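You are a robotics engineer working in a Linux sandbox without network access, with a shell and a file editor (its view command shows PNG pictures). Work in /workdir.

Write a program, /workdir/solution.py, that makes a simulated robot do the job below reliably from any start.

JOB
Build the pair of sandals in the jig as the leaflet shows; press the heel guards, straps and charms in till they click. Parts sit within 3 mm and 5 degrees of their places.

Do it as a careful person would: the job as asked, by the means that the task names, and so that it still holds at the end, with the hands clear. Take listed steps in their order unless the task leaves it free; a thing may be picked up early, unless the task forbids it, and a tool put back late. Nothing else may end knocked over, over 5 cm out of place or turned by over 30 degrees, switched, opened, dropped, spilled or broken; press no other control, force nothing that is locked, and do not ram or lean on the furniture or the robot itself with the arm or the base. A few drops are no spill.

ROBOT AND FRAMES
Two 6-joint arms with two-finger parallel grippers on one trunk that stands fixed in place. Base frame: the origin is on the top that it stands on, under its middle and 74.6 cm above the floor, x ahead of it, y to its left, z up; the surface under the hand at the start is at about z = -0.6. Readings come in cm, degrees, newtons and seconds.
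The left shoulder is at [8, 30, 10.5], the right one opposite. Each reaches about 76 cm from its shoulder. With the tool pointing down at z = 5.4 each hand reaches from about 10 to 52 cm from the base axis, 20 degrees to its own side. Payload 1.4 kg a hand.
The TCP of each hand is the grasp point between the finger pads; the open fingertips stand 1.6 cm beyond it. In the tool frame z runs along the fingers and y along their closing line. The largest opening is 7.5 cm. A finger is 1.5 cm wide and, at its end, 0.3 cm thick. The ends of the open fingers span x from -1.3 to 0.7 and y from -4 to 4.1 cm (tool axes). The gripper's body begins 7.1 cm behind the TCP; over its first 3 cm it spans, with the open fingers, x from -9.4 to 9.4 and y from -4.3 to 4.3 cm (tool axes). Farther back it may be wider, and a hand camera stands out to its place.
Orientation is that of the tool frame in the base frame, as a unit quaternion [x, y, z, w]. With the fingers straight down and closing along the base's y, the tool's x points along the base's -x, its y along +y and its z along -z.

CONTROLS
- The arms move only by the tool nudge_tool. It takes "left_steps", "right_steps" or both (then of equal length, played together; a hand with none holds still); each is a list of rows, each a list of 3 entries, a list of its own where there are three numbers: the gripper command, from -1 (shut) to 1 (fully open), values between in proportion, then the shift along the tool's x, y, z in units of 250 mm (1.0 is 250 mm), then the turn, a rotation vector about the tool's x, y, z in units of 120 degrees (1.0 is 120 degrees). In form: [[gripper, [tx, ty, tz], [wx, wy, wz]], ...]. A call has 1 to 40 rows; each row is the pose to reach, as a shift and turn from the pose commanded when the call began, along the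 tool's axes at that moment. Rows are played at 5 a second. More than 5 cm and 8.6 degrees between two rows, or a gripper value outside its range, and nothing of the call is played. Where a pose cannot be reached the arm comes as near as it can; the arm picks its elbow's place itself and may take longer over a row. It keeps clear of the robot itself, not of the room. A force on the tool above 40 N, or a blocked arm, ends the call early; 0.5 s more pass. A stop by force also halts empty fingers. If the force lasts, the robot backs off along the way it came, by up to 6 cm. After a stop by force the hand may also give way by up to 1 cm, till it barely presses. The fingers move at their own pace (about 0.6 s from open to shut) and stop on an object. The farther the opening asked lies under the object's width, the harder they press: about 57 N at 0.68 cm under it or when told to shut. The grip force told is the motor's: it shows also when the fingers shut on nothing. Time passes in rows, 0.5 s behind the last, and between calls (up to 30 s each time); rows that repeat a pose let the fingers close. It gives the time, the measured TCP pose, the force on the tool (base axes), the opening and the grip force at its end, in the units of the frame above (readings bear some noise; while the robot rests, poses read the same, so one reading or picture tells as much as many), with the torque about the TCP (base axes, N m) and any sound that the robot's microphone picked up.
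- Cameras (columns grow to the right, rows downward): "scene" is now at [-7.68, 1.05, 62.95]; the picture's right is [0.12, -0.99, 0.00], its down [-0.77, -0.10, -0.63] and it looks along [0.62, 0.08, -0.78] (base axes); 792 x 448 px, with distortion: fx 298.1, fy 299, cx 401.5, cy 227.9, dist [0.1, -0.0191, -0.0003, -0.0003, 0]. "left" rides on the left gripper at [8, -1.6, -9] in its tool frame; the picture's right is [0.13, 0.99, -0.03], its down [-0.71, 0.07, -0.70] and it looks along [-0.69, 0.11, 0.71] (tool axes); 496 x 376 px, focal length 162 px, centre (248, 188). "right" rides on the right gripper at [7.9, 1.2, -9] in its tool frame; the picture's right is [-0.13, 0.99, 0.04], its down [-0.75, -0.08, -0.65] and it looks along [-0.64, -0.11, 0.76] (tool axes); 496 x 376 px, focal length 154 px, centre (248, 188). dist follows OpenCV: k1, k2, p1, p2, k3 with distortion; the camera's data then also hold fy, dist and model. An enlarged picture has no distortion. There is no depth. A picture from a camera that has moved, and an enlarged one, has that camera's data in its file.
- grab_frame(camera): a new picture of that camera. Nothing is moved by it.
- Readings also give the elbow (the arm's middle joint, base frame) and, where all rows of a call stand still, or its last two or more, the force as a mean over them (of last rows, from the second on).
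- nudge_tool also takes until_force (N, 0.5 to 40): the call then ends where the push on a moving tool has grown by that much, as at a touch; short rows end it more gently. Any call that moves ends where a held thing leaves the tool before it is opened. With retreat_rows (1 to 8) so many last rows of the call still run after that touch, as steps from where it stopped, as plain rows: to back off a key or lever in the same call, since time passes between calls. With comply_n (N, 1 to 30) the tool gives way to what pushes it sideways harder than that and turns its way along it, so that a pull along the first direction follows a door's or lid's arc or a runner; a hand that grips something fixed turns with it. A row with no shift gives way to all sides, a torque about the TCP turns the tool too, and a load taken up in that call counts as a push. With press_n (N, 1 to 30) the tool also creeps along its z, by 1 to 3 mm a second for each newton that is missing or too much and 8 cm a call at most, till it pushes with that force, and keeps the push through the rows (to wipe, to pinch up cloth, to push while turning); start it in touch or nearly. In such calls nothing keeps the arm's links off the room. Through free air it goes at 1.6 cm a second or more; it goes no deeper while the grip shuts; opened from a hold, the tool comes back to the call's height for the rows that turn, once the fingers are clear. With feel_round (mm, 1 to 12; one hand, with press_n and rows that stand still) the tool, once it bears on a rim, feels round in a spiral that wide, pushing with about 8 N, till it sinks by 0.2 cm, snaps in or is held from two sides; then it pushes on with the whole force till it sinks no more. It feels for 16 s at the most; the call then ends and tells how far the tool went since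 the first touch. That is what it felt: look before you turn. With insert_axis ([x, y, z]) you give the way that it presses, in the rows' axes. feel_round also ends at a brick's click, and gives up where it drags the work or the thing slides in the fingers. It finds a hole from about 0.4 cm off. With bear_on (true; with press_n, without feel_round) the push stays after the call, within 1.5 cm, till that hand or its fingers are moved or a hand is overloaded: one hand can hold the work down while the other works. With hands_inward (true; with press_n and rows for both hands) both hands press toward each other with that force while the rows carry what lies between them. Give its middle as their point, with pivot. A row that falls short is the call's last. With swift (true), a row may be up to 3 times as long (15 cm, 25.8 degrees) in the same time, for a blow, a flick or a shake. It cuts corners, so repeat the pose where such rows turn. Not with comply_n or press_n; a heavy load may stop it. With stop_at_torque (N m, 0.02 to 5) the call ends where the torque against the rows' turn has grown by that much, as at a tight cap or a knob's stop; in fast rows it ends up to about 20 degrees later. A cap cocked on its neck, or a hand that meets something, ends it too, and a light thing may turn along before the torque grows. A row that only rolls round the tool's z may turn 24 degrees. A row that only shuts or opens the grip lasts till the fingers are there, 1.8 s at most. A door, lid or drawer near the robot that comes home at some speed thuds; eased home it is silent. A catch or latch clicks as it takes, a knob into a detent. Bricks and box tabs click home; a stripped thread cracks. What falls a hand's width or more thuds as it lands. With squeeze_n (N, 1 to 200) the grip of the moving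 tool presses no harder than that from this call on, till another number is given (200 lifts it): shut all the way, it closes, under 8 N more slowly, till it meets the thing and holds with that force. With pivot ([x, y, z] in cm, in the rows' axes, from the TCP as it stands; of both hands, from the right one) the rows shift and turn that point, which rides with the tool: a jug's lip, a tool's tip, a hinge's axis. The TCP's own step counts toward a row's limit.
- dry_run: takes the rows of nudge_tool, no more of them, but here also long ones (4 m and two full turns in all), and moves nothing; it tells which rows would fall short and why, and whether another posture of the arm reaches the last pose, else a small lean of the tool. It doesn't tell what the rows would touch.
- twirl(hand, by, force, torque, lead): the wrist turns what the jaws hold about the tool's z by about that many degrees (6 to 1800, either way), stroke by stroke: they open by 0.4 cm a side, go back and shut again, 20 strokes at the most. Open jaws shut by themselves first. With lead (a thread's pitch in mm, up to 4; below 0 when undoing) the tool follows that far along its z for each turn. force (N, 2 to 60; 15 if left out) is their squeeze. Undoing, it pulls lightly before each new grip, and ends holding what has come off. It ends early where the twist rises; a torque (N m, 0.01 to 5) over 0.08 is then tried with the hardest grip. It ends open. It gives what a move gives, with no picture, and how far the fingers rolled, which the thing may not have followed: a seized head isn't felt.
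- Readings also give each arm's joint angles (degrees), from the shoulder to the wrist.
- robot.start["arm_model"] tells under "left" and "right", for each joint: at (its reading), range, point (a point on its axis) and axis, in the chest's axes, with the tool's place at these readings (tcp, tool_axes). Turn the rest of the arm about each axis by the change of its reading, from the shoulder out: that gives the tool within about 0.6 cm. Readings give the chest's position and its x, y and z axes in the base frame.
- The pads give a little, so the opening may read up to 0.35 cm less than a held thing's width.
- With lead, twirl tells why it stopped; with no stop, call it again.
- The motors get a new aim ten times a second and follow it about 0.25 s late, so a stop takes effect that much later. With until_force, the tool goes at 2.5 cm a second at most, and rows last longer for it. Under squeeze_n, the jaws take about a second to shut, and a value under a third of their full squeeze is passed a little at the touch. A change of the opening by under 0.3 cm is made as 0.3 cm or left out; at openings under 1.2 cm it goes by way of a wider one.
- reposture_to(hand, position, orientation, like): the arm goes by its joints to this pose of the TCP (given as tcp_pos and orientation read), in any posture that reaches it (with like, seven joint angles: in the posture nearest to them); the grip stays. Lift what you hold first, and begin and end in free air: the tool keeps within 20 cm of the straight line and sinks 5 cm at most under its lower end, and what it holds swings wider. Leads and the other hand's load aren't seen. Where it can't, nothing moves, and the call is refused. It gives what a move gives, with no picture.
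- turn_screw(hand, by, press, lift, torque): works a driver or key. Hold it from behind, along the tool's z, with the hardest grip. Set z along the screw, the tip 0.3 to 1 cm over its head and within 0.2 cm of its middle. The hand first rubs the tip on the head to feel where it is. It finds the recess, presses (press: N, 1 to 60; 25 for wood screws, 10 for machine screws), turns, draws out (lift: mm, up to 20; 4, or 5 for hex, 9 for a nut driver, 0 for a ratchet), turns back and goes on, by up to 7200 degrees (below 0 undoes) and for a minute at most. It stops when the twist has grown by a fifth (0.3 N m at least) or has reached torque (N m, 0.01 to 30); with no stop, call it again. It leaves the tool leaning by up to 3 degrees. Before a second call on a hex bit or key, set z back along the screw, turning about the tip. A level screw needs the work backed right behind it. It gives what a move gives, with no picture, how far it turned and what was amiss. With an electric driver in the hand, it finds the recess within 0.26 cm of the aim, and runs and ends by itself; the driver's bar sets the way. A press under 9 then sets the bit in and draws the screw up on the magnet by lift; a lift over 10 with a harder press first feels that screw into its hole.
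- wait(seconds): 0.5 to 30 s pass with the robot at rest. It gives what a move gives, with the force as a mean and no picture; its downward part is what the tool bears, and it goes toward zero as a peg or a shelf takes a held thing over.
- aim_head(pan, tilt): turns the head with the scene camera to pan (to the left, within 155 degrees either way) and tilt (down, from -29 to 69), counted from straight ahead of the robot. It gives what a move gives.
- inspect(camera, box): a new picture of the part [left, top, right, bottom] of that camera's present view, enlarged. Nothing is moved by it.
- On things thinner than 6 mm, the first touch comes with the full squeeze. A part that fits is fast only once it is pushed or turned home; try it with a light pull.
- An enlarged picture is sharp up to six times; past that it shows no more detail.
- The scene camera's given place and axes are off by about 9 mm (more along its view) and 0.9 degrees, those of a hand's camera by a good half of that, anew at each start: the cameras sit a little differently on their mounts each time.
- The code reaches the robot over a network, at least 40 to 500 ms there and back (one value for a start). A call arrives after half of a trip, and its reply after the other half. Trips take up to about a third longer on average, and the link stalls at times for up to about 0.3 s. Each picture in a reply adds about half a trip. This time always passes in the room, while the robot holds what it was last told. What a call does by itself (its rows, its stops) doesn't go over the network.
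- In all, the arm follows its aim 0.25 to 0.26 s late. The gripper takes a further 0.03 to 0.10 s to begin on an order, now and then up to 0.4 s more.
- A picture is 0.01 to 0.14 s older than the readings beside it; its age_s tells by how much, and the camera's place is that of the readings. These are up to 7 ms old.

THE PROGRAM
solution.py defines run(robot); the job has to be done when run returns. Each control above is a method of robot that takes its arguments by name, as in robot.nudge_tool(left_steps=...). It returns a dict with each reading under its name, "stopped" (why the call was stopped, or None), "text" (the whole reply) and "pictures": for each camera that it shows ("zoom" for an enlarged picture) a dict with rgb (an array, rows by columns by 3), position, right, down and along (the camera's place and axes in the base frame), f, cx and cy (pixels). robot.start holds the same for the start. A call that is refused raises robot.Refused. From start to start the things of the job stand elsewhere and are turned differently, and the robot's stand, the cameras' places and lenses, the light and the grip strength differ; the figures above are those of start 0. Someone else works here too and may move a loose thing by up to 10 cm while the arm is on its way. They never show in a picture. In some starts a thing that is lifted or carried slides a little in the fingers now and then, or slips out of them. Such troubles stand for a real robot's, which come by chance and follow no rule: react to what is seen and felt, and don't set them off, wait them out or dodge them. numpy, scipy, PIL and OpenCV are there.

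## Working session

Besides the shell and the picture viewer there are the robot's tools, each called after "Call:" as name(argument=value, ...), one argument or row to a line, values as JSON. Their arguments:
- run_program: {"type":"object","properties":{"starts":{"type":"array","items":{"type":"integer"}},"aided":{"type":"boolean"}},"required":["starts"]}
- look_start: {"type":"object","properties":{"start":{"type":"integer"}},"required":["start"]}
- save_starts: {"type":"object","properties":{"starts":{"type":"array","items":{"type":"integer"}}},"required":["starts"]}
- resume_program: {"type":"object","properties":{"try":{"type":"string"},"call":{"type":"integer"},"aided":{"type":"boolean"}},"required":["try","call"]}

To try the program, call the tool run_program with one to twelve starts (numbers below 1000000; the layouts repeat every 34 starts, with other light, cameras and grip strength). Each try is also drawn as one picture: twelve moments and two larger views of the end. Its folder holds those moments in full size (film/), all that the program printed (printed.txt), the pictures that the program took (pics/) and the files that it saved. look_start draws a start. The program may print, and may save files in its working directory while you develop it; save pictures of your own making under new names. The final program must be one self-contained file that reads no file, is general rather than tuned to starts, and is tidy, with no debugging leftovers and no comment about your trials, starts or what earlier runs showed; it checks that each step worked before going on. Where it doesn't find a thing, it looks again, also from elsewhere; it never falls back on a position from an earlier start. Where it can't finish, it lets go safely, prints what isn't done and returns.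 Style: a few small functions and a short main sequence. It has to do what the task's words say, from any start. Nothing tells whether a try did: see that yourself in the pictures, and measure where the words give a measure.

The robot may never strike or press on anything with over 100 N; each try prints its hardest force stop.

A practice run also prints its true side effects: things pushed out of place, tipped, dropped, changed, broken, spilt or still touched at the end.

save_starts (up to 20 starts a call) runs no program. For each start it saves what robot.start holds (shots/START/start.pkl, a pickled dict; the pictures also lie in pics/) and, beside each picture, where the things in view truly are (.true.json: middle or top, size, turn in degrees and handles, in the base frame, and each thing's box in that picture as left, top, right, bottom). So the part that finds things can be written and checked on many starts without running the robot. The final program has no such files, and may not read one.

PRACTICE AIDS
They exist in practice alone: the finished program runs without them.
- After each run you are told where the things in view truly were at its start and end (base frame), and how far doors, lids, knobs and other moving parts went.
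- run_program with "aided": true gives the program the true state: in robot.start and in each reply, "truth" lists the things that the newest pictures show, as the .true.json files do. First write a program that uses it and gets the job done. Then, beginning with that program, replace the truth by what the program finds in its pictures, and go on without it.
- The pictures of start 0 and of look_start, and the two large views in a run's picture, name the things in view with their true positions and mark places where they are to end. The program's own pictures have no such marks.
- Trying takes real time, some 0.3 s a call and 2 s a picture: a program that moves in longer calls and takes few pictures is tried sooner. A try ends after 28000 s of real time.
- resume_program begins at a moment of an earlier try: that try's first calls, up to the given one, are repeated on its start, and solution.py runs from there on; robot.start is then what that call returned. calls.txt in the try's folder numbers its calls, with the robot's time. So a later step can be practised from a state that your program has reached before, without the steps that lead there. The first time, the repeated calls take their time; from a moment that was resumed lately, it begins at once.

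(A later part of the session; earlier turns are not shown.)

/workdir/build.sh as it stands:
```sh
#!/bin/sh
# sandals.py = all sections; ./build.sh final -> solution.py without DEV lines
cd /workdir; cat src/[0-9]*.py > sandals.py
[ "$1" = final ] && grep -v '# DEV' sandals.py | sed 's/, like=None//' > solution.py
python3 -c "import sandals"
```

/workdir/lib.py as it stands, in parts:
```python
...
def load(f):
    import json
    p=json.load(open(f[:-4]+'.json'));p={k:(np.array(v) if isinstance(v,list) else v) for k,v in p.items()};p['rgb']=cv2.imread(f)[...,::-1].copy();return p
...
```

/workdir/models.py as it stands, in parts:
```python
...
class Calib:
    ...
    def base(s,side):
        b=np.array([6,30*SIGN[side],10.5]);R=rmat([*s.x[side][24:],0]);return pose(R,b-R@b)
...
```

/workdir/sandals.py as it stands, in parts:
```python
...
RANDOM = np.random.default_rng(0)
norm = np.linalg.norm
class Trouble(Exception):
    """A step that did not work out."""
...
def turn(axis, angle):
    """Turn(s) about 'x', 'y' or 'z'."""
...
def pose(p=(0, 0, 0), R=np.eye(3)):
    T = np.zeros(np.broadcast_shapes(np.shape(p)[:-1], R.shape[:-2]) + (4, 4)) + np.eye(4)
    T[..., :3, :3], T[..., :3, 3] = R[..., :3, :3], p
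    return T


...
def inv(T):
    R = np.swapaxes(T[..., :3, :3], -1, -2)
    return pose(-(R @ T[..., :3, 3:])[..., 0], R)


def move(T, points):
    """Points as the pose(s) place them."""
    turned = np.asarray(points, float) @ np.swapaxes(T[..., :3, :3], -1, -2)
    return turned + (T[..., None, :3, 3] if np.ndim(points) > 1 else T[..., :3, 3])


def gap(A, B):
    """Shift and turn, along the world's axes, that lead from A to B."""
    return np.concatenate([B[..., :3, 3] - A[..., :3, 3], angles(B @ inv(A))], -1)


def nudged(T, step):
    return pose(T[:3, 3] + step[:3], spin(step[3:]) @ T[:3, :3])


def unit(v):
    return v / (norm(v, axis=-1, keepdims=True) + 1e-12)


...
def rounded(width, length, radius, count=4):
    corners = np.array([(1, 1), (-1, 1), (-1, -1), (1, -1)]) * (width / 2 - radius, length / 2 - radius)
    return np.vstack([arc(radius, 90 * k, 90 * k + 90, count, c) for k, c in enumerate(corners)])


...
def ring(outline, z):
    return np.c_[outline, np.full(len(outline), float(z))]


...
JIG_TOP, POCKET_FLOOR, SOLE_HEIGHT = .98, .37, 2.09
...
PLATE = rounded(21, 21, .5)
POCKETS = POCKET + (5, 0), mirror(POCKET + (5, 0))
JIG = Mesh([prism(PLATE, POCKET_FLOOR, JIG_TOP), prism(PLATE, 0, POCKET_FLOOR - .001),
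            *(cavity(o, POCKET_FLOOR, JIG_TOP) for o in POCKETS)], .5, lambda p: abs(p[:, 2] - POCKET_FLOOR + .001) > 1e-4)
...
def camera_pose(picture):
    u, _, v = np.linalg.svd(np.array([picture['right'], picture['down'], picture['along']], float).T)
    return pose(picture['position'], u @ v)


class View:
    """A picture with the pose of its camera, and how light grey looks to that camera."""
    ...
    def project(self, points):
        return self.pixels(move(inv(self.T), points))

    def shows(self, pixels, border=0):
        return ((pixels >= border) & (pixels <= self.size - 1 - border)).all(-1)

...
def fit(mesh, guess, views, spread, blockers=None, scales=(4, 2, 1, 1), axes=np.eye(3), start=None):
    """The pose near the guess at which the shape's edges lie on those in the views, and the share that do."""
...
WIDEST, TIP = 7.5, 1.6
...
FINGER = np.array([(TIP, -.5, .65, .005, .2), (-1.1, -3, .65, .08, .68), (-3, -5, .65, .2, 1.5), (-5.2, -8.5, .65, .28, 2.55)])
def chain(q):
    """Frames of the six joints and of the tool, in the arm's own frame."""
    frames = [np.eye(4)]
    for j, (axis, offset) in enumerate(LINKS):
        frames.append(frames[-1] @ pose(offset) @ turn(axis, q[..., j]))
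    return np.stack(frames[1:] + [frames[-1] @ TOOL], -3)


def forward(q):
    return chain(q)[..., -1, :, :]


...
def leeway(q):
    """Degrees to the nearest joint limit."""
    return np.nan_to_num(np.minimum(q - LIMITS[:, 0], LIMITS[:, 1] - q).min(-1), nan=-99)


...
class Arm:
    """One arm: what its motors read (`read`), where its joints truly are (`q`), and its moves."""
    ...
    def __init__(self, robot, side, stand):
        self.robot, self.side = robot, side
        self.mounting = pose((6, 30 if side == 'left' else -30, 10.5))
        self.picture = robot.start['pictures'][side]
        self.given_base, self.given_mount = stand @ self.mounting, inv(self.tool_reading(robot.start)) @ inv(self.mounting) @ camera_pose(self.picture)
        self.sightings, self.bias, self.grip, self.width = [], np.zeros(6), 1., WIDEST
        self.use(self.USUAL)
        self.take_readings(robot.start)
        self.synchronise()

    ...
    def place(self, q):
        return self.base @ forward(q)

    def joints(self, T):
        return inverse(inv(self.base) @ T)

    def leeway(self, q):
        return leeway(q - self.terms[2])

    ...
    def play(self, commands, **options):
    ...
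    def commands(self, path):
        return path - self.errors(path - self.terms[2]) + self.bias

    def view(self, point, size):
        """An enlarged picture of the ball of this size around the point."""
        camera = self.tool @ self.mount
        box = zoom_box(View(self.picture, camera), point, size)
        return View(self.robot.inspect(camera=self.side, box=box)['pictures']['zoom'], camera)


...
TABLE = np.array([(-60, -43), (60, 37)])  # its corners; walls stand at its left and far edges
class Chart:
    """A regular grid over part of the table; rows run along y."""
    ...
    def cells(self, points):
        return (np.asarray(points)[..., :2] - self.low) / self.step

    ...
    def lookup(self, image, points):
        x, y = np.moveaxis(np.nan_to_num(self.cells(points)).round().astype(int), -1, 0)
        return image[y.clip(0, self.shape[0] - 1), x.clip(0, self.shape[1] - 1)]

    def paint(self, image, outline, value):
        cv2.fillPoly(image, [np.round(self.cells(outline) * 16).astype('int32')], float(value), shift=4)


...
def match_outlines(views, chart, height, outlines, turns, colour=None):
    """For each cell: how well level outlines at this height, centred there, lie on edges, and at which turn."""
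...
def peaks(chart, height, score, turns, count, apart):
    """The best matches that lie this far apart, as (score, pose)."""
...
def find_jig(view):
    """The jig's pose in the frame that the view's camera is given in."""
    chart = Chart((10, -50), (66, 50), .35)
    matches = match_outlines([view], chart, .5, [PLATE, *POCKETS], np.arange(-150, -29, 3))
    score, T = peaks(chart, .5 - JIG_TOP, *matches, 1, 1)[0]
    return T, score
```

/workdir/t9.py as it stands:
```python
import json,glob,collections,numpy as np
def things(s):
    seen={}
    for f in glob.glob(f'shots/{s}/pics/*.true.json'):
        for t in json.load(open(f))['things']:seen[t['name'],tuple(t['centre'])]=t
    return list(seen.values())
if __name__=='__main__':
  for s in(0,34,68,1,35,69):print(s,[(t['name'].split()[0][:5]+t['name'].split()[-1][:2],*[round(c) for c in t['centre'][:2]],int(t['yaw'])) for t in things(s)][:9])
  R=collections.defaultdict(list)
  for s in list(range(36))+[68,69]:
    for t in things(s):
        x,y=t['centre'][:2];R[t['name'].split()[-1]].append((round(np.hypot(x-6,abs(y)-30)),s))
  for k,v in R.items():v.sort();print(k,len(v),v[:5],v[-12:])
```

View /workdir/v/a.png

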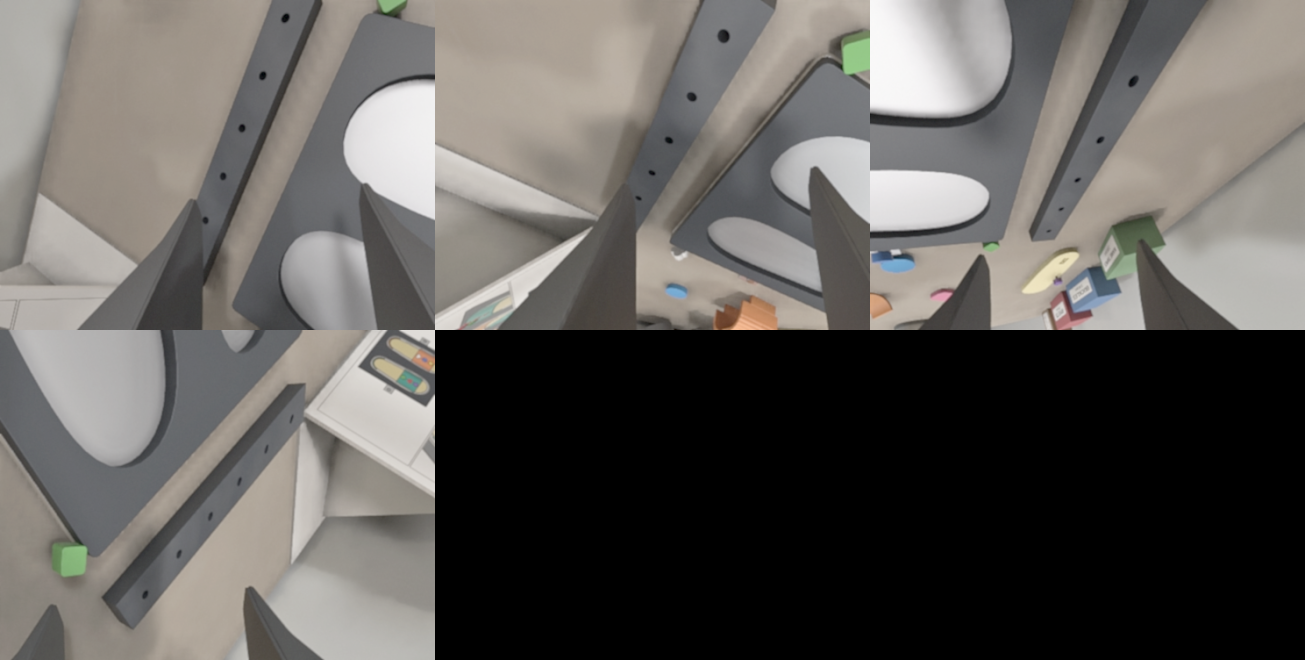

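```bash
cd /workdir && cat > src/6_moves.py <<'E'


# ------------------------------------------------------------------ keeping clear

def box(low, high, step):
    """Points on a box's faces."""
    sides = [np.linspace(a, b, int((b - a) / step) + 2) for a, b in zip(low, high)]
    grid = np.stack(np.meshgrid(*sides), -1).reshape(-1, 3)
    return grid[((grid == low) | (grid == high)).any(1)]


BODY = np.vstack([box((-9.4, -4.6, -11), (1.5, 4.6, -7.1), 1.6), box((1.5, -3.3, -11), (9.6, 3.3, -7.3), 1.6),
                  box((-8.5, -4, -20), (0, 4, -11), 3)])


def finger_points(width):
    points = []
    for z in TIP - np.array([0, .25, .5, .8, 1.2, 1.8, 2.7, 3.6, 4.6, 5.7, 6.8]):
        back, front, inner, outer = (np.interp(-z, -FINGER[:, 0], column) for column in FINGER.T[1:])
        points += itertools.product(np.linspace(back, front, 5), np.outer((-1, 1), (inner + width / 2, outer + width / 2)).ravel(), [z])
    return np.array(points)


def bones(arm, q):
    """Points along the arm's links, from the shoulder to the hand."""
    frames = arm.base @ chain(q)
    local = {1: [(0, 0, 0), (0, 0, 9), (0, 0, 18)], 2: [(0, 0, 0), (-6, 0, 3), (-6, 0, 10), (-6, 0, 17)], 3: [(0, 0, 0)], 5: [(0, 0, 0)]}
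    return np.concatenate([move(frames[..., j, :, :], points) for j, points in local.items()], -2)


class Room:
    """The height of all that stands on the table, widened for fingers, hands and links."""
    chart = Chart((-72, -60), (72, 48), .2)

    def __init__(self, heights):
        self.fine = cv2.dilate(heights, cv2.getStructuringElement(cv2.MORPH_CROSS, (3, 3)))
        self.wide = cv2.dilate(heights, cv2.getStructuringElement(cv2.MORPH_ELLIPSE, (9, 9)))
        self.vast = cv2.dilate(heights, np.ones((51, 51), 'uint8'))

    def headroom(self, heights, points):
        return (points[..., 2] - self.chart.lookup(heights, points)).min(-1)

    def in_sight(self, eye, point):
        """Whether nothing but the point's close surroundings hides it."""
        ray = point + unit(eye - point)[..., None, :] * np.arange(1.5, 12, .4)[:, None]
        return self.headroom(self.fine, ray) > 0


def stamp(heights, mesh, T):
    """Raises the height map by a shape."""
    triangles = move(T, mesh.tri)
    triangles = triangles[np.cross(triangles[:, 1] - triangles[:, 0], triangles[:, 2] - triangles[:, 0])[:, 2] > 1e-5]
    low = np.maximum(Room.chart.cells(triangles.min((0, 1))).astype(int) - 1, 0)
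    area = heights[low[1]:low[1] + int(5 * mesh.size) + 4, low[0]:low[0] + int(5 * mesh.size) + 4]
    layer, tops = np.zeros_like(area), triangles[..., 2].max(1)
    for k in np.argsort(tops) if area.size else []:
        Room.chart.paint(layer, triangles[k, :, :2] - low * Room.chart.step, tops[k])
    np.maximum(area, layer, out=area)


def bare_table(stand):
    """Height map of the walls, the jig and the arms' base plates."""
    x, y, _ = np.moveaxis(Room.chart.points(), -1, 0)
    heights = np.where((x < TABLE[0, 0] - 4) | (y > TABLE[1, 1]), 99, 0).astype('f')
    for outline, height in [(PLATE, JIG_TOP), *((pocket, POCKET_FLOOR) for pocket in POCKETS)]:
        Room.chart.paint(heights, outline, height)
    for y in (-30, 30):
        Room.chart.paint(heights, move(stand, ring(rounded(15, 22, 1) + (3.5, y), 0)), 2)
    return heights


def arm_is_clear(arm, q, room):
    """Whether the links clear the room, and the arm clears the trunk, the other arm and its own base."""
    links, hand = bones(arm, q), move(arm.place(q), BODY[::5])
    pole = move(arm.stand, np.linspace((0, 0, 0), (-7, 0, 60), 9))
    others = np.vstack([pole, bones(arm.other, arm.other.q), move(arm.other.tool, [(-4, 0, -10), (4, 0, -10), (0, 0, -2)])])
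    own = move(arm.base, [(0, 0, -8), (0, 0, -3), (0, 0, 2)])

    def distance(a, b):
        return norm(a[..., None, :] - b, axis=-1).min((-1, -2))
    return ((arm.leeway(q) > 1) & (room.headroom(room.vast, links[..., 1:, :]) > 4.5)
            & (distance(links, others) > 11) & (distance(hand, np.vstack([others, own])) > 7))


def joint_path(postures, stride):
    """Postures from the first through all others, so spaced that the tool moves at most `stride` cm between them."""
    path = [postures[:1]]
    for a, b in zip(postures, postures[1:]):
        T = forward(np.linspace(a, b, 21))
        fastest = max(norm(gap(T[:-1], T[1:]).reshape(-1, 2, 3) / [[1], [1.8]], axis=2).max(), abs(b - a).max() / 50)
        path.append(np.linspace(a, b, int(np.ceil(20 * fastest / stride)) + 1)[1:])
    return np.vstack(path)


def detours(start, goal):
    """Postures by which a route might lead, the shortest ways first."""
    def vias(q):
        tucked = [np.array([q[0], *middle, 0, q[5]]) for middle in ((-10, 110, 75), (-15, 85, 80))]
        return [[q - (0, back, 0, 0, 0, 0)] for back in (0, 5, 10, 16, 24)] + [[t] for t in tucked] + [[q - (0, 6, 0, 0, 0, 0), t] for t in tucked]
    ways = [np.array([start, *a, *b[::-1], goal]) for a in vias(start) for b in vias(goal)]
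    yield from sorted(ways, key=lambda way: norm(np.diff(way, axis=0) * (1, 1, .8, .5, .4, .3), axis=1).sum())
    for _ in range(150):
        yield np.array([start, *(np.array([start, goal]) + RANDOM.normal((0, -10, 0, -5, 0, 0), 14, (2, 6))), goal])


def plan_route(arm, goal, room, load=np.zeros((0, 3))):
    """A joint path on which the hand and its load gain height quickly and pass well over everything."""
    points = np.vstack([BODY, finger_points(max(arm.width, 3.75 * (arm.grip + 1)))[::3], load])
    for way in detours(arm.q, goal):
        path = joint_path(way, 1.2)
        T = arm.place(path)
        travelled = np.r_[0, norm(np.diff(T[:, :2, 3], axis=0), axis=1).cumsum()]
        free = room.headroom(room.wide, move(T, points))
        needed = np.minimum(2.5, np.minimum(free[0] + .4 * travelled, free[-1] + .4 * (travelled[-1] - travelled)))
        clear = arm_is_clear(arm, path, room)
        if (free > np.minimum(needed, 2.8) - .3).all() and clear[clear.argmax():].all() and clear[:8].any():
            return way
    raise Trouble('no clear way for the %s arm' % arm.side)


def travel(arm, goal, room, load=np.zeros((0, 3))):
    path = joint_path(plan_route(arm, goal, room, load), 3.2 if len(load) else 4.2)
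    arm.play(arm.commands(np.vstack([path[1:], path[-1:]])))


def park(arm, room, swing=0):
    """Raises the arm out of the scene camera's view and the other arm's way."""
    for shoulder in (-30, -18, -5, 5):
        q = np.array([swing, shoulder, 60, 85, 0, 0.])
        if arm_is_clear(arm, q, room):
            return travel(arm, q, room) if abs(arm.q - q).max() > 4 else None


def natural(arm, point, lean, twist):
    """Tool orientations at a point: leaning outward from the arm's base, and twisted about the tool's axis."""
    radial = point - arm.base[:3, 3]
    return turn('z', np.degrees(np.arctan2(radial[1], radial[0]))) @ turn('y', 180. - lean) @ turn('z', twist)


def viewpoints(arm, point, size, room):
    """Postures from which the hand's camera sees the point well, with their costs."""
    spots = np.array([(1.5, 0, 7), (3, 0, 10), (-3, 0, 9), (-6, 0, 14)]) * (1, 1, 1 + size / 50)
    lean, twist, spot = (a.ravel() for a in np.meshgrid(np.arange(0, 46, 15.), np.arange(-90, 91, 30.), np.arange(4)))
    R = natural(arm, point, lean, twist)
    T = pose(point - (R[:, :3, :3] @ spots[spot, :, None])[..., 0], R)
    q = arm.joints(T)
    good = arm.leeway(q) > 3
    T, q, cost = T[good], q[good], (lean / 20 + abs(twist) / 90 + spot)[good]
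    good = arm_is_clear(arm, q, room) & (room.headroom(room.wide, move(T, np.vstack([BODY, finger_points(WIDEST)]))) > 1.5)
    return q[good], (cost + 4 * ~room.in_sight((T @ arm.mount)[:, :3, 3], point))[good]
E
python3 - <<'E'
import re
p='/workdir/src/4_arm.py';s=open(p).read()
s=s.replace("self.robot, self.side = robot, side\n","self.robot, self.side, self.stand, self.other = robot, side, stand, None\n")
s=s.replace("self.sightings, self.bias, self.grip, self.width = [], np.zeros(6), 1., WIDEST","self.sightings, self.bias, self.grip, self.white = [], np.zeros(6), 1., np.full(3, 150.)")
s=s.replace("['pictures']['zoom'], camera)","['pictures']['zoom'], camera, self.white)")
open(p,'w').write(s)
E
cat > src/7_bench.py <<'E'


# ------------------------------------------------------------------ getting to know the work place

def pocket_white(view):
    """The colour of the pockets' light grey floors."""
    spots = ring([(x * side, y) for side in (-1, 1) for x in (4, 5, 6) for y in range(-5, 6)], POCKET_FLOOR)
    pixels = view.project(spots)
    x, y = pixels[view.shows(pixels)].round().astype(int).T
    colours = view.rgb[y, x].astype(float)
    return np.median(colours[colours.min(1) >= np.median(colours.min(1))], 0)


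def sight_jig(view):
    """Where the jig seems to be, for a camera whose pose may be a few centimetres and degrees off."""
    chart = Chart((-18, -18), (18, 18), .25)
    matches = match_outlines([view], chart, .7, [PLATE, *POCKETS], np.arange(-12, 13, 2))
    guess = peaks(chart, .7 - JIG_TOP, *matches, 1, 1)[0][1]
    best = guess, 0
    for shake in range(12):
        start = nudged(guess, RANDOM.normal(0, (.4, .4, .8, 3, 3, 1)) * (shake > 0))
        best = max(best, fit(JIG, guess, [view], (5, 5, 5, 9, 9, 9), scales=(6, 4, 3, 2, 1, 1), start=start), key=lambda f: f[1])
        if best[1] > .65:
            break
    return best


def calibrate(arm, room):
    """Shows the jig to the hand's camera from all round, and fits the arm's errors to that."""
    middle, visited = np.array([0, 0, JIG_TOP]), []
    spots = [middle + (x, y, 0) for x, y in ((0, 0), (-4, -4), (4, -4), (4, 4), (-4, 4))]
    q, cost = (np.concatenate(column) for column in zip(*(viewpoints(arm, spot, 30, room) for spot in spots)))
    for _ in range(14):
        novelty = np.min([norm((q - v) * (2, 1, 1, 1, 1, .5), axis=1) for v in visited], 0) if visited else 0
        visited.append(q[np.argmax(novelty - 8 * cost)])
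        travel(arm, visited[-1], room)
        view = arm.view(middle, 26)
        T, score = fit(JIG, np.eye(4), [view], (1, 1, 1, 3, 3, 3), scales=(4, 3, 2, 1, 1))
        if score < .65:
            T, score = sight_jig(view)
        log('jig', arm.side, score, gap(np.eye(4), T))  # DEV
        if score > .55:
            arm.sightings.append((arm.read, arm.command - arm.read, inv(view.T) @ T, np.eye(4), 1 / np.array([.05, .05, .05, .12, .12, .12])))
            misses = arm.calibrate()
            if len(arm.sightings) == 1:
                arm.white = pocket_white(View(dict(arm.picture, rgb=view.rgb, f=view.focal[0], fy=None, cx=view.centre[0], cy=view.centre[1]), inv(T) @ view.T))
        if len(arm.sightings) >= 10:
            log('calibrated', arm.side, misses.std(0), arm.white, '\n', arm.terms)  # DEV
            return
    raise Trouble('the %s camera does not make out the jig' % arm.side)


def scene_tiles(robot, whole):
    """Enlarged pictures that together cover the table within the arms' reach."""
    pixels = whole.project(Chart((-8, -76), (76, 76), 2).points().reshape(-1, 3))
    pixels = pixels[whole.shows(pixels)]
    width, height = whole.size // 4
    for top in np.arange(pixels[:, 1].min(), pixels[:, 1].max(), height - 8).clip(0, whole.size[1] - height):
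        row = pixels[abs(pixels[:, 1] - top - height / 2) < height / 2, 0]
        for left in np.linspace(row.min(), row.max() - width, int(np.ceil((np.ptp(row) - 10) / (width - 10)))).clip(0):
            reply = robot.inspect(camera='scene', box=[int(left), int(top), int(left + width), int(top + height)])
            keep('tile', reply)  # DEV
            yield reply['pictures']['zoom']


def scene_view(robot):
    picture = robot.grab_frame(camera='scene')['pictures']['scene']
    return View(picture, camera_pose(picture))


def find_stand(robot):
    """The robot's pose in the jig's frame, roughly."""
    for pan in (0, 20, -20):
        robot.aim_head(pan=pan, tilt=60)
        T, score = find_jig(scene_view(robot))
        if score > .45:
            return inv(T)
    raise Trouble('the jig is not in sight')
E
cat > src/1b_dev.py <<'E'
KEPT = []  # DEV
def log(*a):  # DEV
    np.set_printoptions(precision=2, suppress=True, linewidth=170)  # DEV
    with open('log.txt', 'a') as f: print(*[round(float(x), 2) if isinstance(x, (float, np.floating)) else x for x in a], file=f)  # DEV
def keep(tag, reply, **more):  # DEV
    p = {k: dict(v, rgb=cv2.imencode('.png', v['rgb'])[1]) for k, v in reply['pictures'].items()}  # DEV
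    import pickle  # DEV
    with open('kept.pkl', 'ab') as f: pickle.dump(dict(tag=tag, pictures=p, truth=reply.get('truth'), **more), f)  # DEV
E
mv src/1b_dev.py src/1z_dev.py; ls src; export LC_ALL=C; sed -i 's#^cd /workdir;#export LC_ALL=C; cd /workdir;#' build.sh; ./build.sh
cat > solution.py <<'E'
import sys,pickle,time
sys.path.insert(0,'/workdir')
from sandals import *
def run(robot):
    stand=find_stand(robot)
    arms=[Arm(robot,s,stand) for s in('left','right')];arms[0].other,arms[1].other=arms[::-1]
    H=bare_table(stand);x,y,_=np.moveaxis(Room.chart.points(),-1,0);H=np.maximum(H,np.where((x<-11)&(y>15),35,np.where(y>21,10,0))).astype('f')
    room=Room(np.maximum(H,5))
    for a in arms:park(a,room)
    whole=scene_view(robot);list(scene_tiles(robot,whole))
    keep('whole',robot.grab_frame(camera='scene'),stand=stand,q=[a.q for a in arms])
    for a in arms:
        t=time.time();calibrate(a,room);park(a,room);log(time.time()-t,a.reply['time_s'])
E
```

```text
1_geometry.py
1z_dev.py
2_parts.py
3_vision.py
4_arm.py
5_survey.py
6_moves.py
7_bench.py
```

Call:
run_program(
  starts=[2,10],
  aided=true,
)

```text
start 2: the program crashed; ended at 114 s after 69 calls; force stops 0; side effects: none; picture: runs/017_start2/film.png
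truly, at the start (base frame, cm): left-foot sandal sole middle [23.2, 21.2, 0.6], turned -83.0 degrees; round heel cushion middle [36.2, -0.4, 0.0], turned -148.0 degrees; square toe cushion middle [11.4, -16.7, 0.0], turned -47.0 degrees; left-foot footbed middle [35.7, 8.7, 0.0], turned -73.0 degrees; right-foot sandal sole middle [47.9, -54.4, 0.6], turned -81.0 degrees; round heel cushion middle [21.4, -41.7, 0.0], turned 3.0 degrees; square toe cushion middle [53.9, -32.5, 0.0], turned -64.0 degrees; right-foot footbed middle [44.6, -40.1, 0.0], turned -57.0 degrees; orange heel guard middle [39.1, -32.0, 0.7], turned 87.0 degrees; orange sandal strap middle [21.5, -18.1, 1.9], turned -150.0 degrees; yellow star charm middle [64.8, -13.4, 0.3], turned -118.0 degrees; blue ball charm middle [13.9, -5.0, 0.3], turned -30.0 degrees; white cloud charm middle [52.0, -5.1, 0.1], turned -73.0 degrees; teal heel guard middle [50.6, -61.1, 0.7], turned 5.0 degrees; teal sandal strap middle [64.7, -33.9, 1.9], turned 170.0 degrees; purple flower charm middle [51.3, -28.6, 0.3], turned -56.0 degrees
truly, at the end (base frame, cm): left-foot sandal sole middle [23.2, 21.2, 0.6], turned -83.0 degrees; round heel cushion middle [36.2, -0.4, 0.0], turned -148.0 degrees; square toe cushion middle [11.4, -16.7, 0.0], turned -47.0 degrees; left-foot footbed middle [35.7, 8.7, 0.0], turned -73.0 degrees; right-foot sandal sole middle [47.9, -54.4, 0.6], turned -81.0 degrees; round heel cushion middle [21.4, -41.7, 0.0], turned 3.0 degrees; square toe cushion middle [53.9, -32.5, 0.0], turned -64.0 degrees; right-foot footbed middle [44.6, -40.1, 0.0], turned -57.0 degrees; orange heel guard middle [39.1, -32.0, 0.7], turned 87.0 degrees; orange sandal strap middle [21.5, -18.1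, 1.9], turned -150.0 degrees; yellow star charm middle [64.8, -13.4, 0.3], turned -118.0 degrees; blue ball charm middle [13.9, -5.0, 0.3], turned -30.0 degrees; white cloud charm middle [52.0, -5.1, 0.1], turned -73.0 degrees; teal heel guard middle [50.6, -61.1, 0.7], turned 5.0 degrees; teal sandal strap middle [64.7, -33.9, 1.9], turned 170.0 degrees; purple flower charm middle [51.3, -28.6, 0.3], turned -56.0 degrees
Traceback (most recent call last):
  File "solution.py", line 13, in run
    t=time.time();calibrate(a,room);park(a,room);log(time.time()-t,a.reply['time_s'])
                  ~~~~~~~~~^^^^^^^^
  File "/workdir/sandals.py", line 868, in calibrate
    travel(arm, visited[-1], room)
    ~~~~~~^^^^^^^^^^^^^^^^^^^^^^^^
  File "/workdir/sandals.py", line 804, in travel
    path = joint_path(plan_route(arm, goal, room, load), 3.2 if len(load) else 4.2)
                      ~~~~~~~~~~^^^^^^^^^^^^^^^^^^^^^^^
  File "/workdir/sandals.py", line 800, in plan_route
    raise Trouble('no clear way for the %s arm' % arm.side)
sandals.Trouble: no clear way for the right arm

start 10: the program ran to its end; ended at 139 s after 78 calls; force stops 0; side effects: none; picture: runs/017_start10/film.png
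truly, at the start (base frame, cm): left-foot sandal sole middle [45.5, 10.8, 0.3], turned -69.0 degrees; square toe cushion middle [26.9, 4.7, -0.3], turned -105.0 degrees; left-foot footbed middle [21.2, -5.6, -0.3], turned 23.0 degrees; right-foot sandal sole middle [-1.5, 61.5, 0.3], turned -18.0 degrees; round heel cushion middle [7.0, 46.6, -0.3], turned 73.0 degrees; square toe cushion middle [19.7, 16.0, -0.3], turned -38.0 degrees; right-foot footbed middle [29.0, 64.8, -0.3], turned 45.0 degrees; orange heel guard middle [35.0, -6.6, 0.3], turned 116.0 degrees; orange sandal strap middle [13.0, 51.2, 1.6], turned 98.0 degrees; yellow star charm middle [29.6, 16.6, 0.0], turned 15.0 degrees; blue ball charm middle [32.2, 52.0, 0.0], turned 124.0 degrees; white cloud charm middle [25.1, 18.0, 0.0], turned -37.0 degrees; teal heel guard middle [53.5, 35.7, 0.3], turned 2.0 degrees; teal sandal strap middle [56.1, -3.4, 1.6], turned -118.0 degrees; purple flower charm middle [33.4, 39.4, 0.4], turned -19.0 degrees; red heart charm middle [45.3, 43.4, 0.0], turned 123.0 degrees
truly, at the end (base frame, cm): left-foot sandal sole middle [45.5, 10.8, 0.3], turned -69.0 degrees; round heel cushion middle [14.2, 34.2, -0.3], turned -112.0 degrees; square toe cushion middle [26.9, 4.7, -0.3], turned -105.0 degrees; left-foot footbed middle [21.2, -5.6, -0.3], turned 23.0 degrees; right-foot sandal sole middle [-1.5, 61.5, 0.3], turned -18.0 degrees; round heel cushion middle [7.0, 46.6, -0.3], turned 73.0 degrees; square toe cushion middle [19.7, 16.0, -0.3], turned -38.0 degrees; right-foot footbed middle [29.0, 64.8, -0.3], turned 45.0 degrees; orange heel guard middle [35.0, -6.6, 0.3], turned 116.0 degrees; orange sandal strap middle [13.0, 51.2, 1.6], turned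 98.0 degrees; yellow star charm middle [29.6, 16.6, 0.0], turned 15.0 degrees; blue ball charm middle [32.2, 52.0, 0.0], turned 124.0 degrees; white cloud charm middle [25.1, 18.0, 0.0], turned -37.0 degrees; teal heel guard middle [53.5, 35.7, 0.3], turned 2.0 degrees; teal sandal strap middle [56.1, -3.4, 1.6], turned -118.0 degrees; purple flower charm middle [33.4, 39.4, 0.4], turned -19.0 degrees
```

```bash
cd /workdir && cat runs/017_start2/log.txt runs/017_start10/log.txt
```

```text
jig left 0.77 [-0.25  0.82 -0.68 -2.3   0.79 -1.86]
jig left 0.84 [ 1.11 -0.35  0.58 -0.17 -0.7  -0.05]
jig left 0.81 [ 0.13  0.12  0.12  0.02  0.16 -0.16]
jig left 0.78 [-0.02 -0.12 -0.08  0.21 -0.09  0.16]
jig left 0.76 [ 0.09  0.14  0.01  0.17 -0.13  0.23]
jig left 0.74 [-0.09 -0.02  0.07 -0.33  0.15 -0.25]
jig left 0.85 [-0.04 -0.   -0.    0.02  0.03 -0.01]
jig left 0.82 [-0.02 -0.02  0.03 -0.27  0.07 -0.1 ]
jig left 0.83 [-0.01 -0.08 -0.02 -0.14  0.04 -0.04]
jig left 0.79 [-0.01  0.03  0.03 -0.12 -0.07  0.01]
calibrated left [0.73 0.51 0.5  1.07 0.54 0.85] [168. 160. 159.] 
 [[-0.28 -1.43 -0.38  0.8  -0.12 -0.36]
 [-0.16  0.05 -0.7  -0.05 -0.32 -0.32]
 [-0.   -0.17  0.34 -1.25 -1.79 -1.76]
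 [-0.    0.05  0.02  0.26  0.33 -0.02]
 [-0.2  -0.03  0.01 -0.02 -0.04 -0.04]]
28.22 68.2
jig right 0.79 [ 1.53 -0.75  0.59 -4.68 -1.76 -0.6 ]
jig right 0.83 [-0.79  0.93 -0.28 -0.34  1.01 -0.23]
jig right 0.85 [ 0.74 -0.44 -0.82 -0.7  -0.51  0.16]
jig right 0.62 [-0.04  0.13  0.14  0.31  0.03  0.09]
jig right 0.94 [-0.01  0.23  0.07  0.19  0.21  0.04]
jig right 0.89 [-0.05 -0.1  -0.06 -0.39  0.1  -0.14]
jig right 0.78 [-0.15 -0.22 -0.25 -0.48  0.13  0.19]
jig right 0.76 [ 0.08 -0.   -0.03  0.06 -0.31 -0.04]
jig left 0.87 [ 0.73  0.42 -0.01  0.55  0.14 -1.23]
jig left 0.85 [-0.2   0.1   0.09  0.3   0.99  0.58]
jig left 0.87 [-0.1  -0.19 -0.18 -0.93  0.27  0.55]
jig left 0.85 [ 0.04  0.03  0.04  0.17 -0.22 -0.05]
jig left 0.94 [ 0.13  0.05  0.08 -0.12 -0.05  0.06]
jig left 0.86 [ 0.08  0.    0.02  0.01 -0.2  -0.12]
jig left 0.75 [ 0.08 -0.02  0.01 -0.27 -0.16 -0.11]
jig left 0.91 [ 0.06  0.05  0.03  0.39  0.1  -0.16]
jig left 0.73 [ 0.09 -0.09 -0.05 -0.22  0.15 -0.02]
jig left 0.81 [-0.01  0.05  0.01  0.17 -0.    0.05]
calibrated left [0.64 0.37 0.46 0.9  0.41 0.72] [190. 203. 218.] 
 [[-1.12 -0.09 -0.01  0.22 -0.01 -1.46]
 [ 0.39  0.09  0.28  0.12  0.14 -0.22]
 [-0.   -0.34 -0.47  0.76  0.19 -2.3 ]
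 [-0.    0.1   0.08  0.18  0.32 -0.01]
 [-0.14 -0.01  0.   -0.03 -0.02 -0.06]]
32.21 73.1
jig right 0.52 [ 1.35  0.08 -0.7  -0.85 -1.96  0.04]
jig right 0.77 [ 0.77 -0.05 -1.33 -2.1  -0.04  2.02]
jig right 0.78 [-0.02  0.61  0.83  0.31 -0.24 -0.31]
jig right 0.81 [ 0.13 -0.15 -0.15 -0.16  0.01  0.19]
jig right 0.68 [-0.02  0.08  0.28  0.07 -0.11 -0.05]
jig right 0.84 [ 0.05 -0.02 -0.02  0.22 -0.01 -0.1 ]
jig right 0.73 [ 0.06 -0.08 -0.02  0.11 -0.08 -0.03]
jig right 0.6 [ 0.21 -0.07  0.09 -0.12 -0.13 -0.02]
jig right 0.81 [ 0.   -0.05 -0.02  0.04 -0.09 -0.13]
jig right 0.81 [-0.04  0.02  0.    0.06  0.04  0.02]
jig right 0.74 [ 0.13 -0.09 -0.02 -0.2  -0.17  0.24]
calibrated right [1.13 0.68 0.75 0.65 0.62 0.76] [153. 149. 155.] 
 [[-1.5  -2.26  0.02  1.03 -0.36 -1.29]
 [ 0.43  0.13 -0.25 -0.5   0.01 -0.13]
 [-0.   -0.19  0.53 -1.44  0.53  0.34]
 [ 0.    0.04 -0.01  0.2   0.24  0.01]
 [-0.16 -0.08  0.    0.02 -0.03 -0.09]]
37.76 138.9
```

View /workdir/runs/017_start2/film.png

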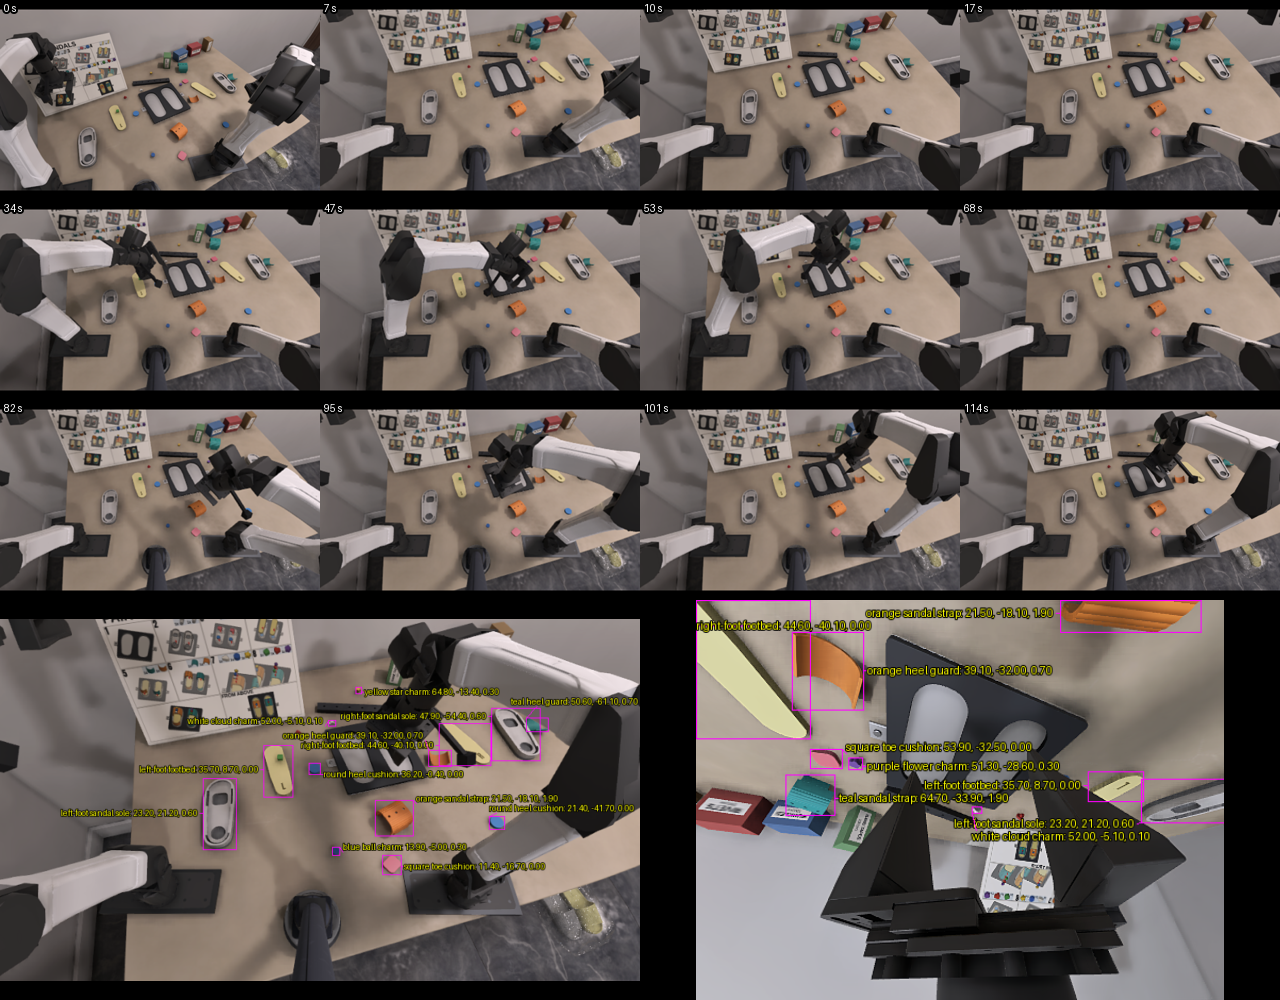

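```bash
cd /workdir && cat > t15.py <<'E'
from t9 import *
import pickle
for s in range(34):
    T=things(s);z0=min(t['foot_top_z'][0] for t in T)
    out=[]
    for t in T:
        n=t['name'];h=t['foot_top_z'][0]-z0
        if 'charm' in n:
            if h>.15 or (t['tilt']>5): out.append('%s:%d@%.1f'%(n.split()[1],t['tilt'],h))
        elif h>.15 or (t['tilt']>5 and 'guard' not in n):out.append('!!%s:%d@%.1f'%(n,t['tilt'],h))
    print(s,len(T),' '.join(out))
f=open('runs/017_start10/kept.pkl','rb')
for i in range(3):
    p=pickle.load(f)['pictures']['zoom'];print({k:v for k,v in p.items() if k!='rgb'})
E
python3 t15.py
```

```text
0 16 ball:23@0.1 cloud:90@0.0 flower:0@0.9
1 16 cloud:90@0.4
2 16 cloud:90@0.0
3 16 star:90@0.1 cloud:90@0.0 flower:90@0.3
4 16 cloud:90@0.0
5 16 !!left-foot sandal sole:0@0.5 !!round heel cushion:0@0.5 !!square toe cushion:0@0.5 !!left-foot footbed:0@0.5 !!right-foot sandal sole:0@0.5 !!round heel cushion:0@0.5 !!square toe cushion:0@0.5 !!right-foot footbed:0@0.5 !!orange heel guard:90@0.5 !!orange sandal strap:0@0.5 star:0@1.4 ball:0@0.5 cloud:90@0.0 !!teal heel guard:90@0.5 !!teal sandal strap:0@0.5 flower:0@0.5
6 16 cloud:90@0.0
7 16 cloud:90@0.8
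8 16 cloud:90@0.0 flower:0@0.5
9 16 ball:0@0.4 cloud:90@0.0 heart:90@0.0
10 16 cloud:180@0.0 flower:90@0.3 heart:90@0.0
11 16 cloud:90@0.0 flower:0@0.4
12 16 ball:0@0.4 cloud:90@0.9
13 16 cloud:90@0.9 heart:90@0.4
14 16 cloud:90@0.0
15 16 cloud:90@0.0
16 16 cloud:90@0.0
17 16 !!left-foot sandal sole:0@0.3 !!round heel cushion:0@0.3 !!square toe cushion:0@0.3 !!left-foot footbed:0@0.3 !!right-foot sandal sole:0@0.3 !!round heel cushion:0@0.3 !!square toe cushion:0@0.3 !!right-foot footbed:0@0.3 !!orange heel guard:90@0.3 !!orange sandal strap:0@0.3 star:90@0.0 ball:0@0.3 cloud:90@0.3 !!teal heel guard:90@0.3 !!teal sandal strap:0@0.3 flower:90@0.7
18 16 star:0@0.5 ball:180@0.1 cloud:90@0.0
19 16 cloud:90@0.0 heart:90@0.4
20 16 star:0@1.0 cloud:90@0.0
21 16 cloud:90@0.0 heart:90@0.0
22 16 star:0@0.9 cloud:90@0.0
23 16 cloud:90@0.0 heart:90@0.0
24 16 ball:0@0.4 cloud:90@0.4
25 16 !!left-foot sandal sole:0@0.5 !!round heel cushion:0@0.5 !!square toe cushion:0@0.5 !!left-foot footbed:0@0.5 !!right-foot sandal sole:0@0.5 !!round heel cushion:0@0.5 !!square toe cushion:0@0.5 !!right-foot footbed:0@0.5 !!orange heel guard:90@0.5 !!orange sandal strap:0@0.5 star:0@0.5 ball:0@0.5 cloud:90@0.5 !!teal heel guard:90@0.5 !!teal sandal strap:0@0.5 flower:46@0.0
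26 16 cloud:90@0.0 heart:90@0.4
27 16 !!left-foot sandal sole:0@0.4 !!round heel cushion:0@0.4 !!square toe cushion:0@0.4 !!left-foot footbed:0@0.4 !!right-foot sandal sole:0@0.4 !!round heel cushion:0@0.4 !!square toe cushion:0@0.4 !!right-foot footbed:0@0.4 !!orange heel guard:90@0.4 !!orange sandal strap:0@0.4 star:45@0.0 ball:0@0.4 cloud:90@0.4 !!teal heel guard:90@0.4 !!teal sandal strap:0@0.4 flower:0@0.4
28 16 cloud:90@0.4
29 16 ball:0@0.4 cloud:90@0.0
30 16 cloud:90@0.0
31 16 star:0@0.4 cloud:90@0.0 flower:0@0.9
32 16 cloud:90@0.0 flower:0@0.8
33 16 cloud:90@0.0
{'position': array([-8.680e+00, -1.000e-02,  6.175e+01]), 'right': array([-0.0014, -1.    ,  0.    ]), 'down': array([-0.8654,  0.0012, -0.5011]), 'along': array([ 5.011e-01, -7.000e-04, -8.654e-01]), 'f': 1210.6, 'cx': 1236.0, 'cy': 551.9, 'age_s': 0.026}
{'position': array([-8.680e+00, -1.000e-02,  6.175e+01]), 'right': array([-0.0014, -1.    ,  0.    ]), 'down': array([-0.8654,  0.0012, -0.5011]), 'along': array([ 5.011e-01, -7.000e-04, -8.654e-01]), 'f': 1202.3, 'cx': 682.5, 'cy': 553.9, 'age_s': 0.029}
{'position': array([-8.680e+00, -1.000e-02,  6.175e+01]), 'right': array([-0.0014, -1.    ,  0.    ]), 'down': array([-0.8654,  0.0012, -0.5011]), 'along': array([ 5.011e-01, -7.000e-04, -8.654e-01]), 'f': 1203.2, 'cx': 119.6, 'cy': 554.0, 'age_s': 0.045}
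```

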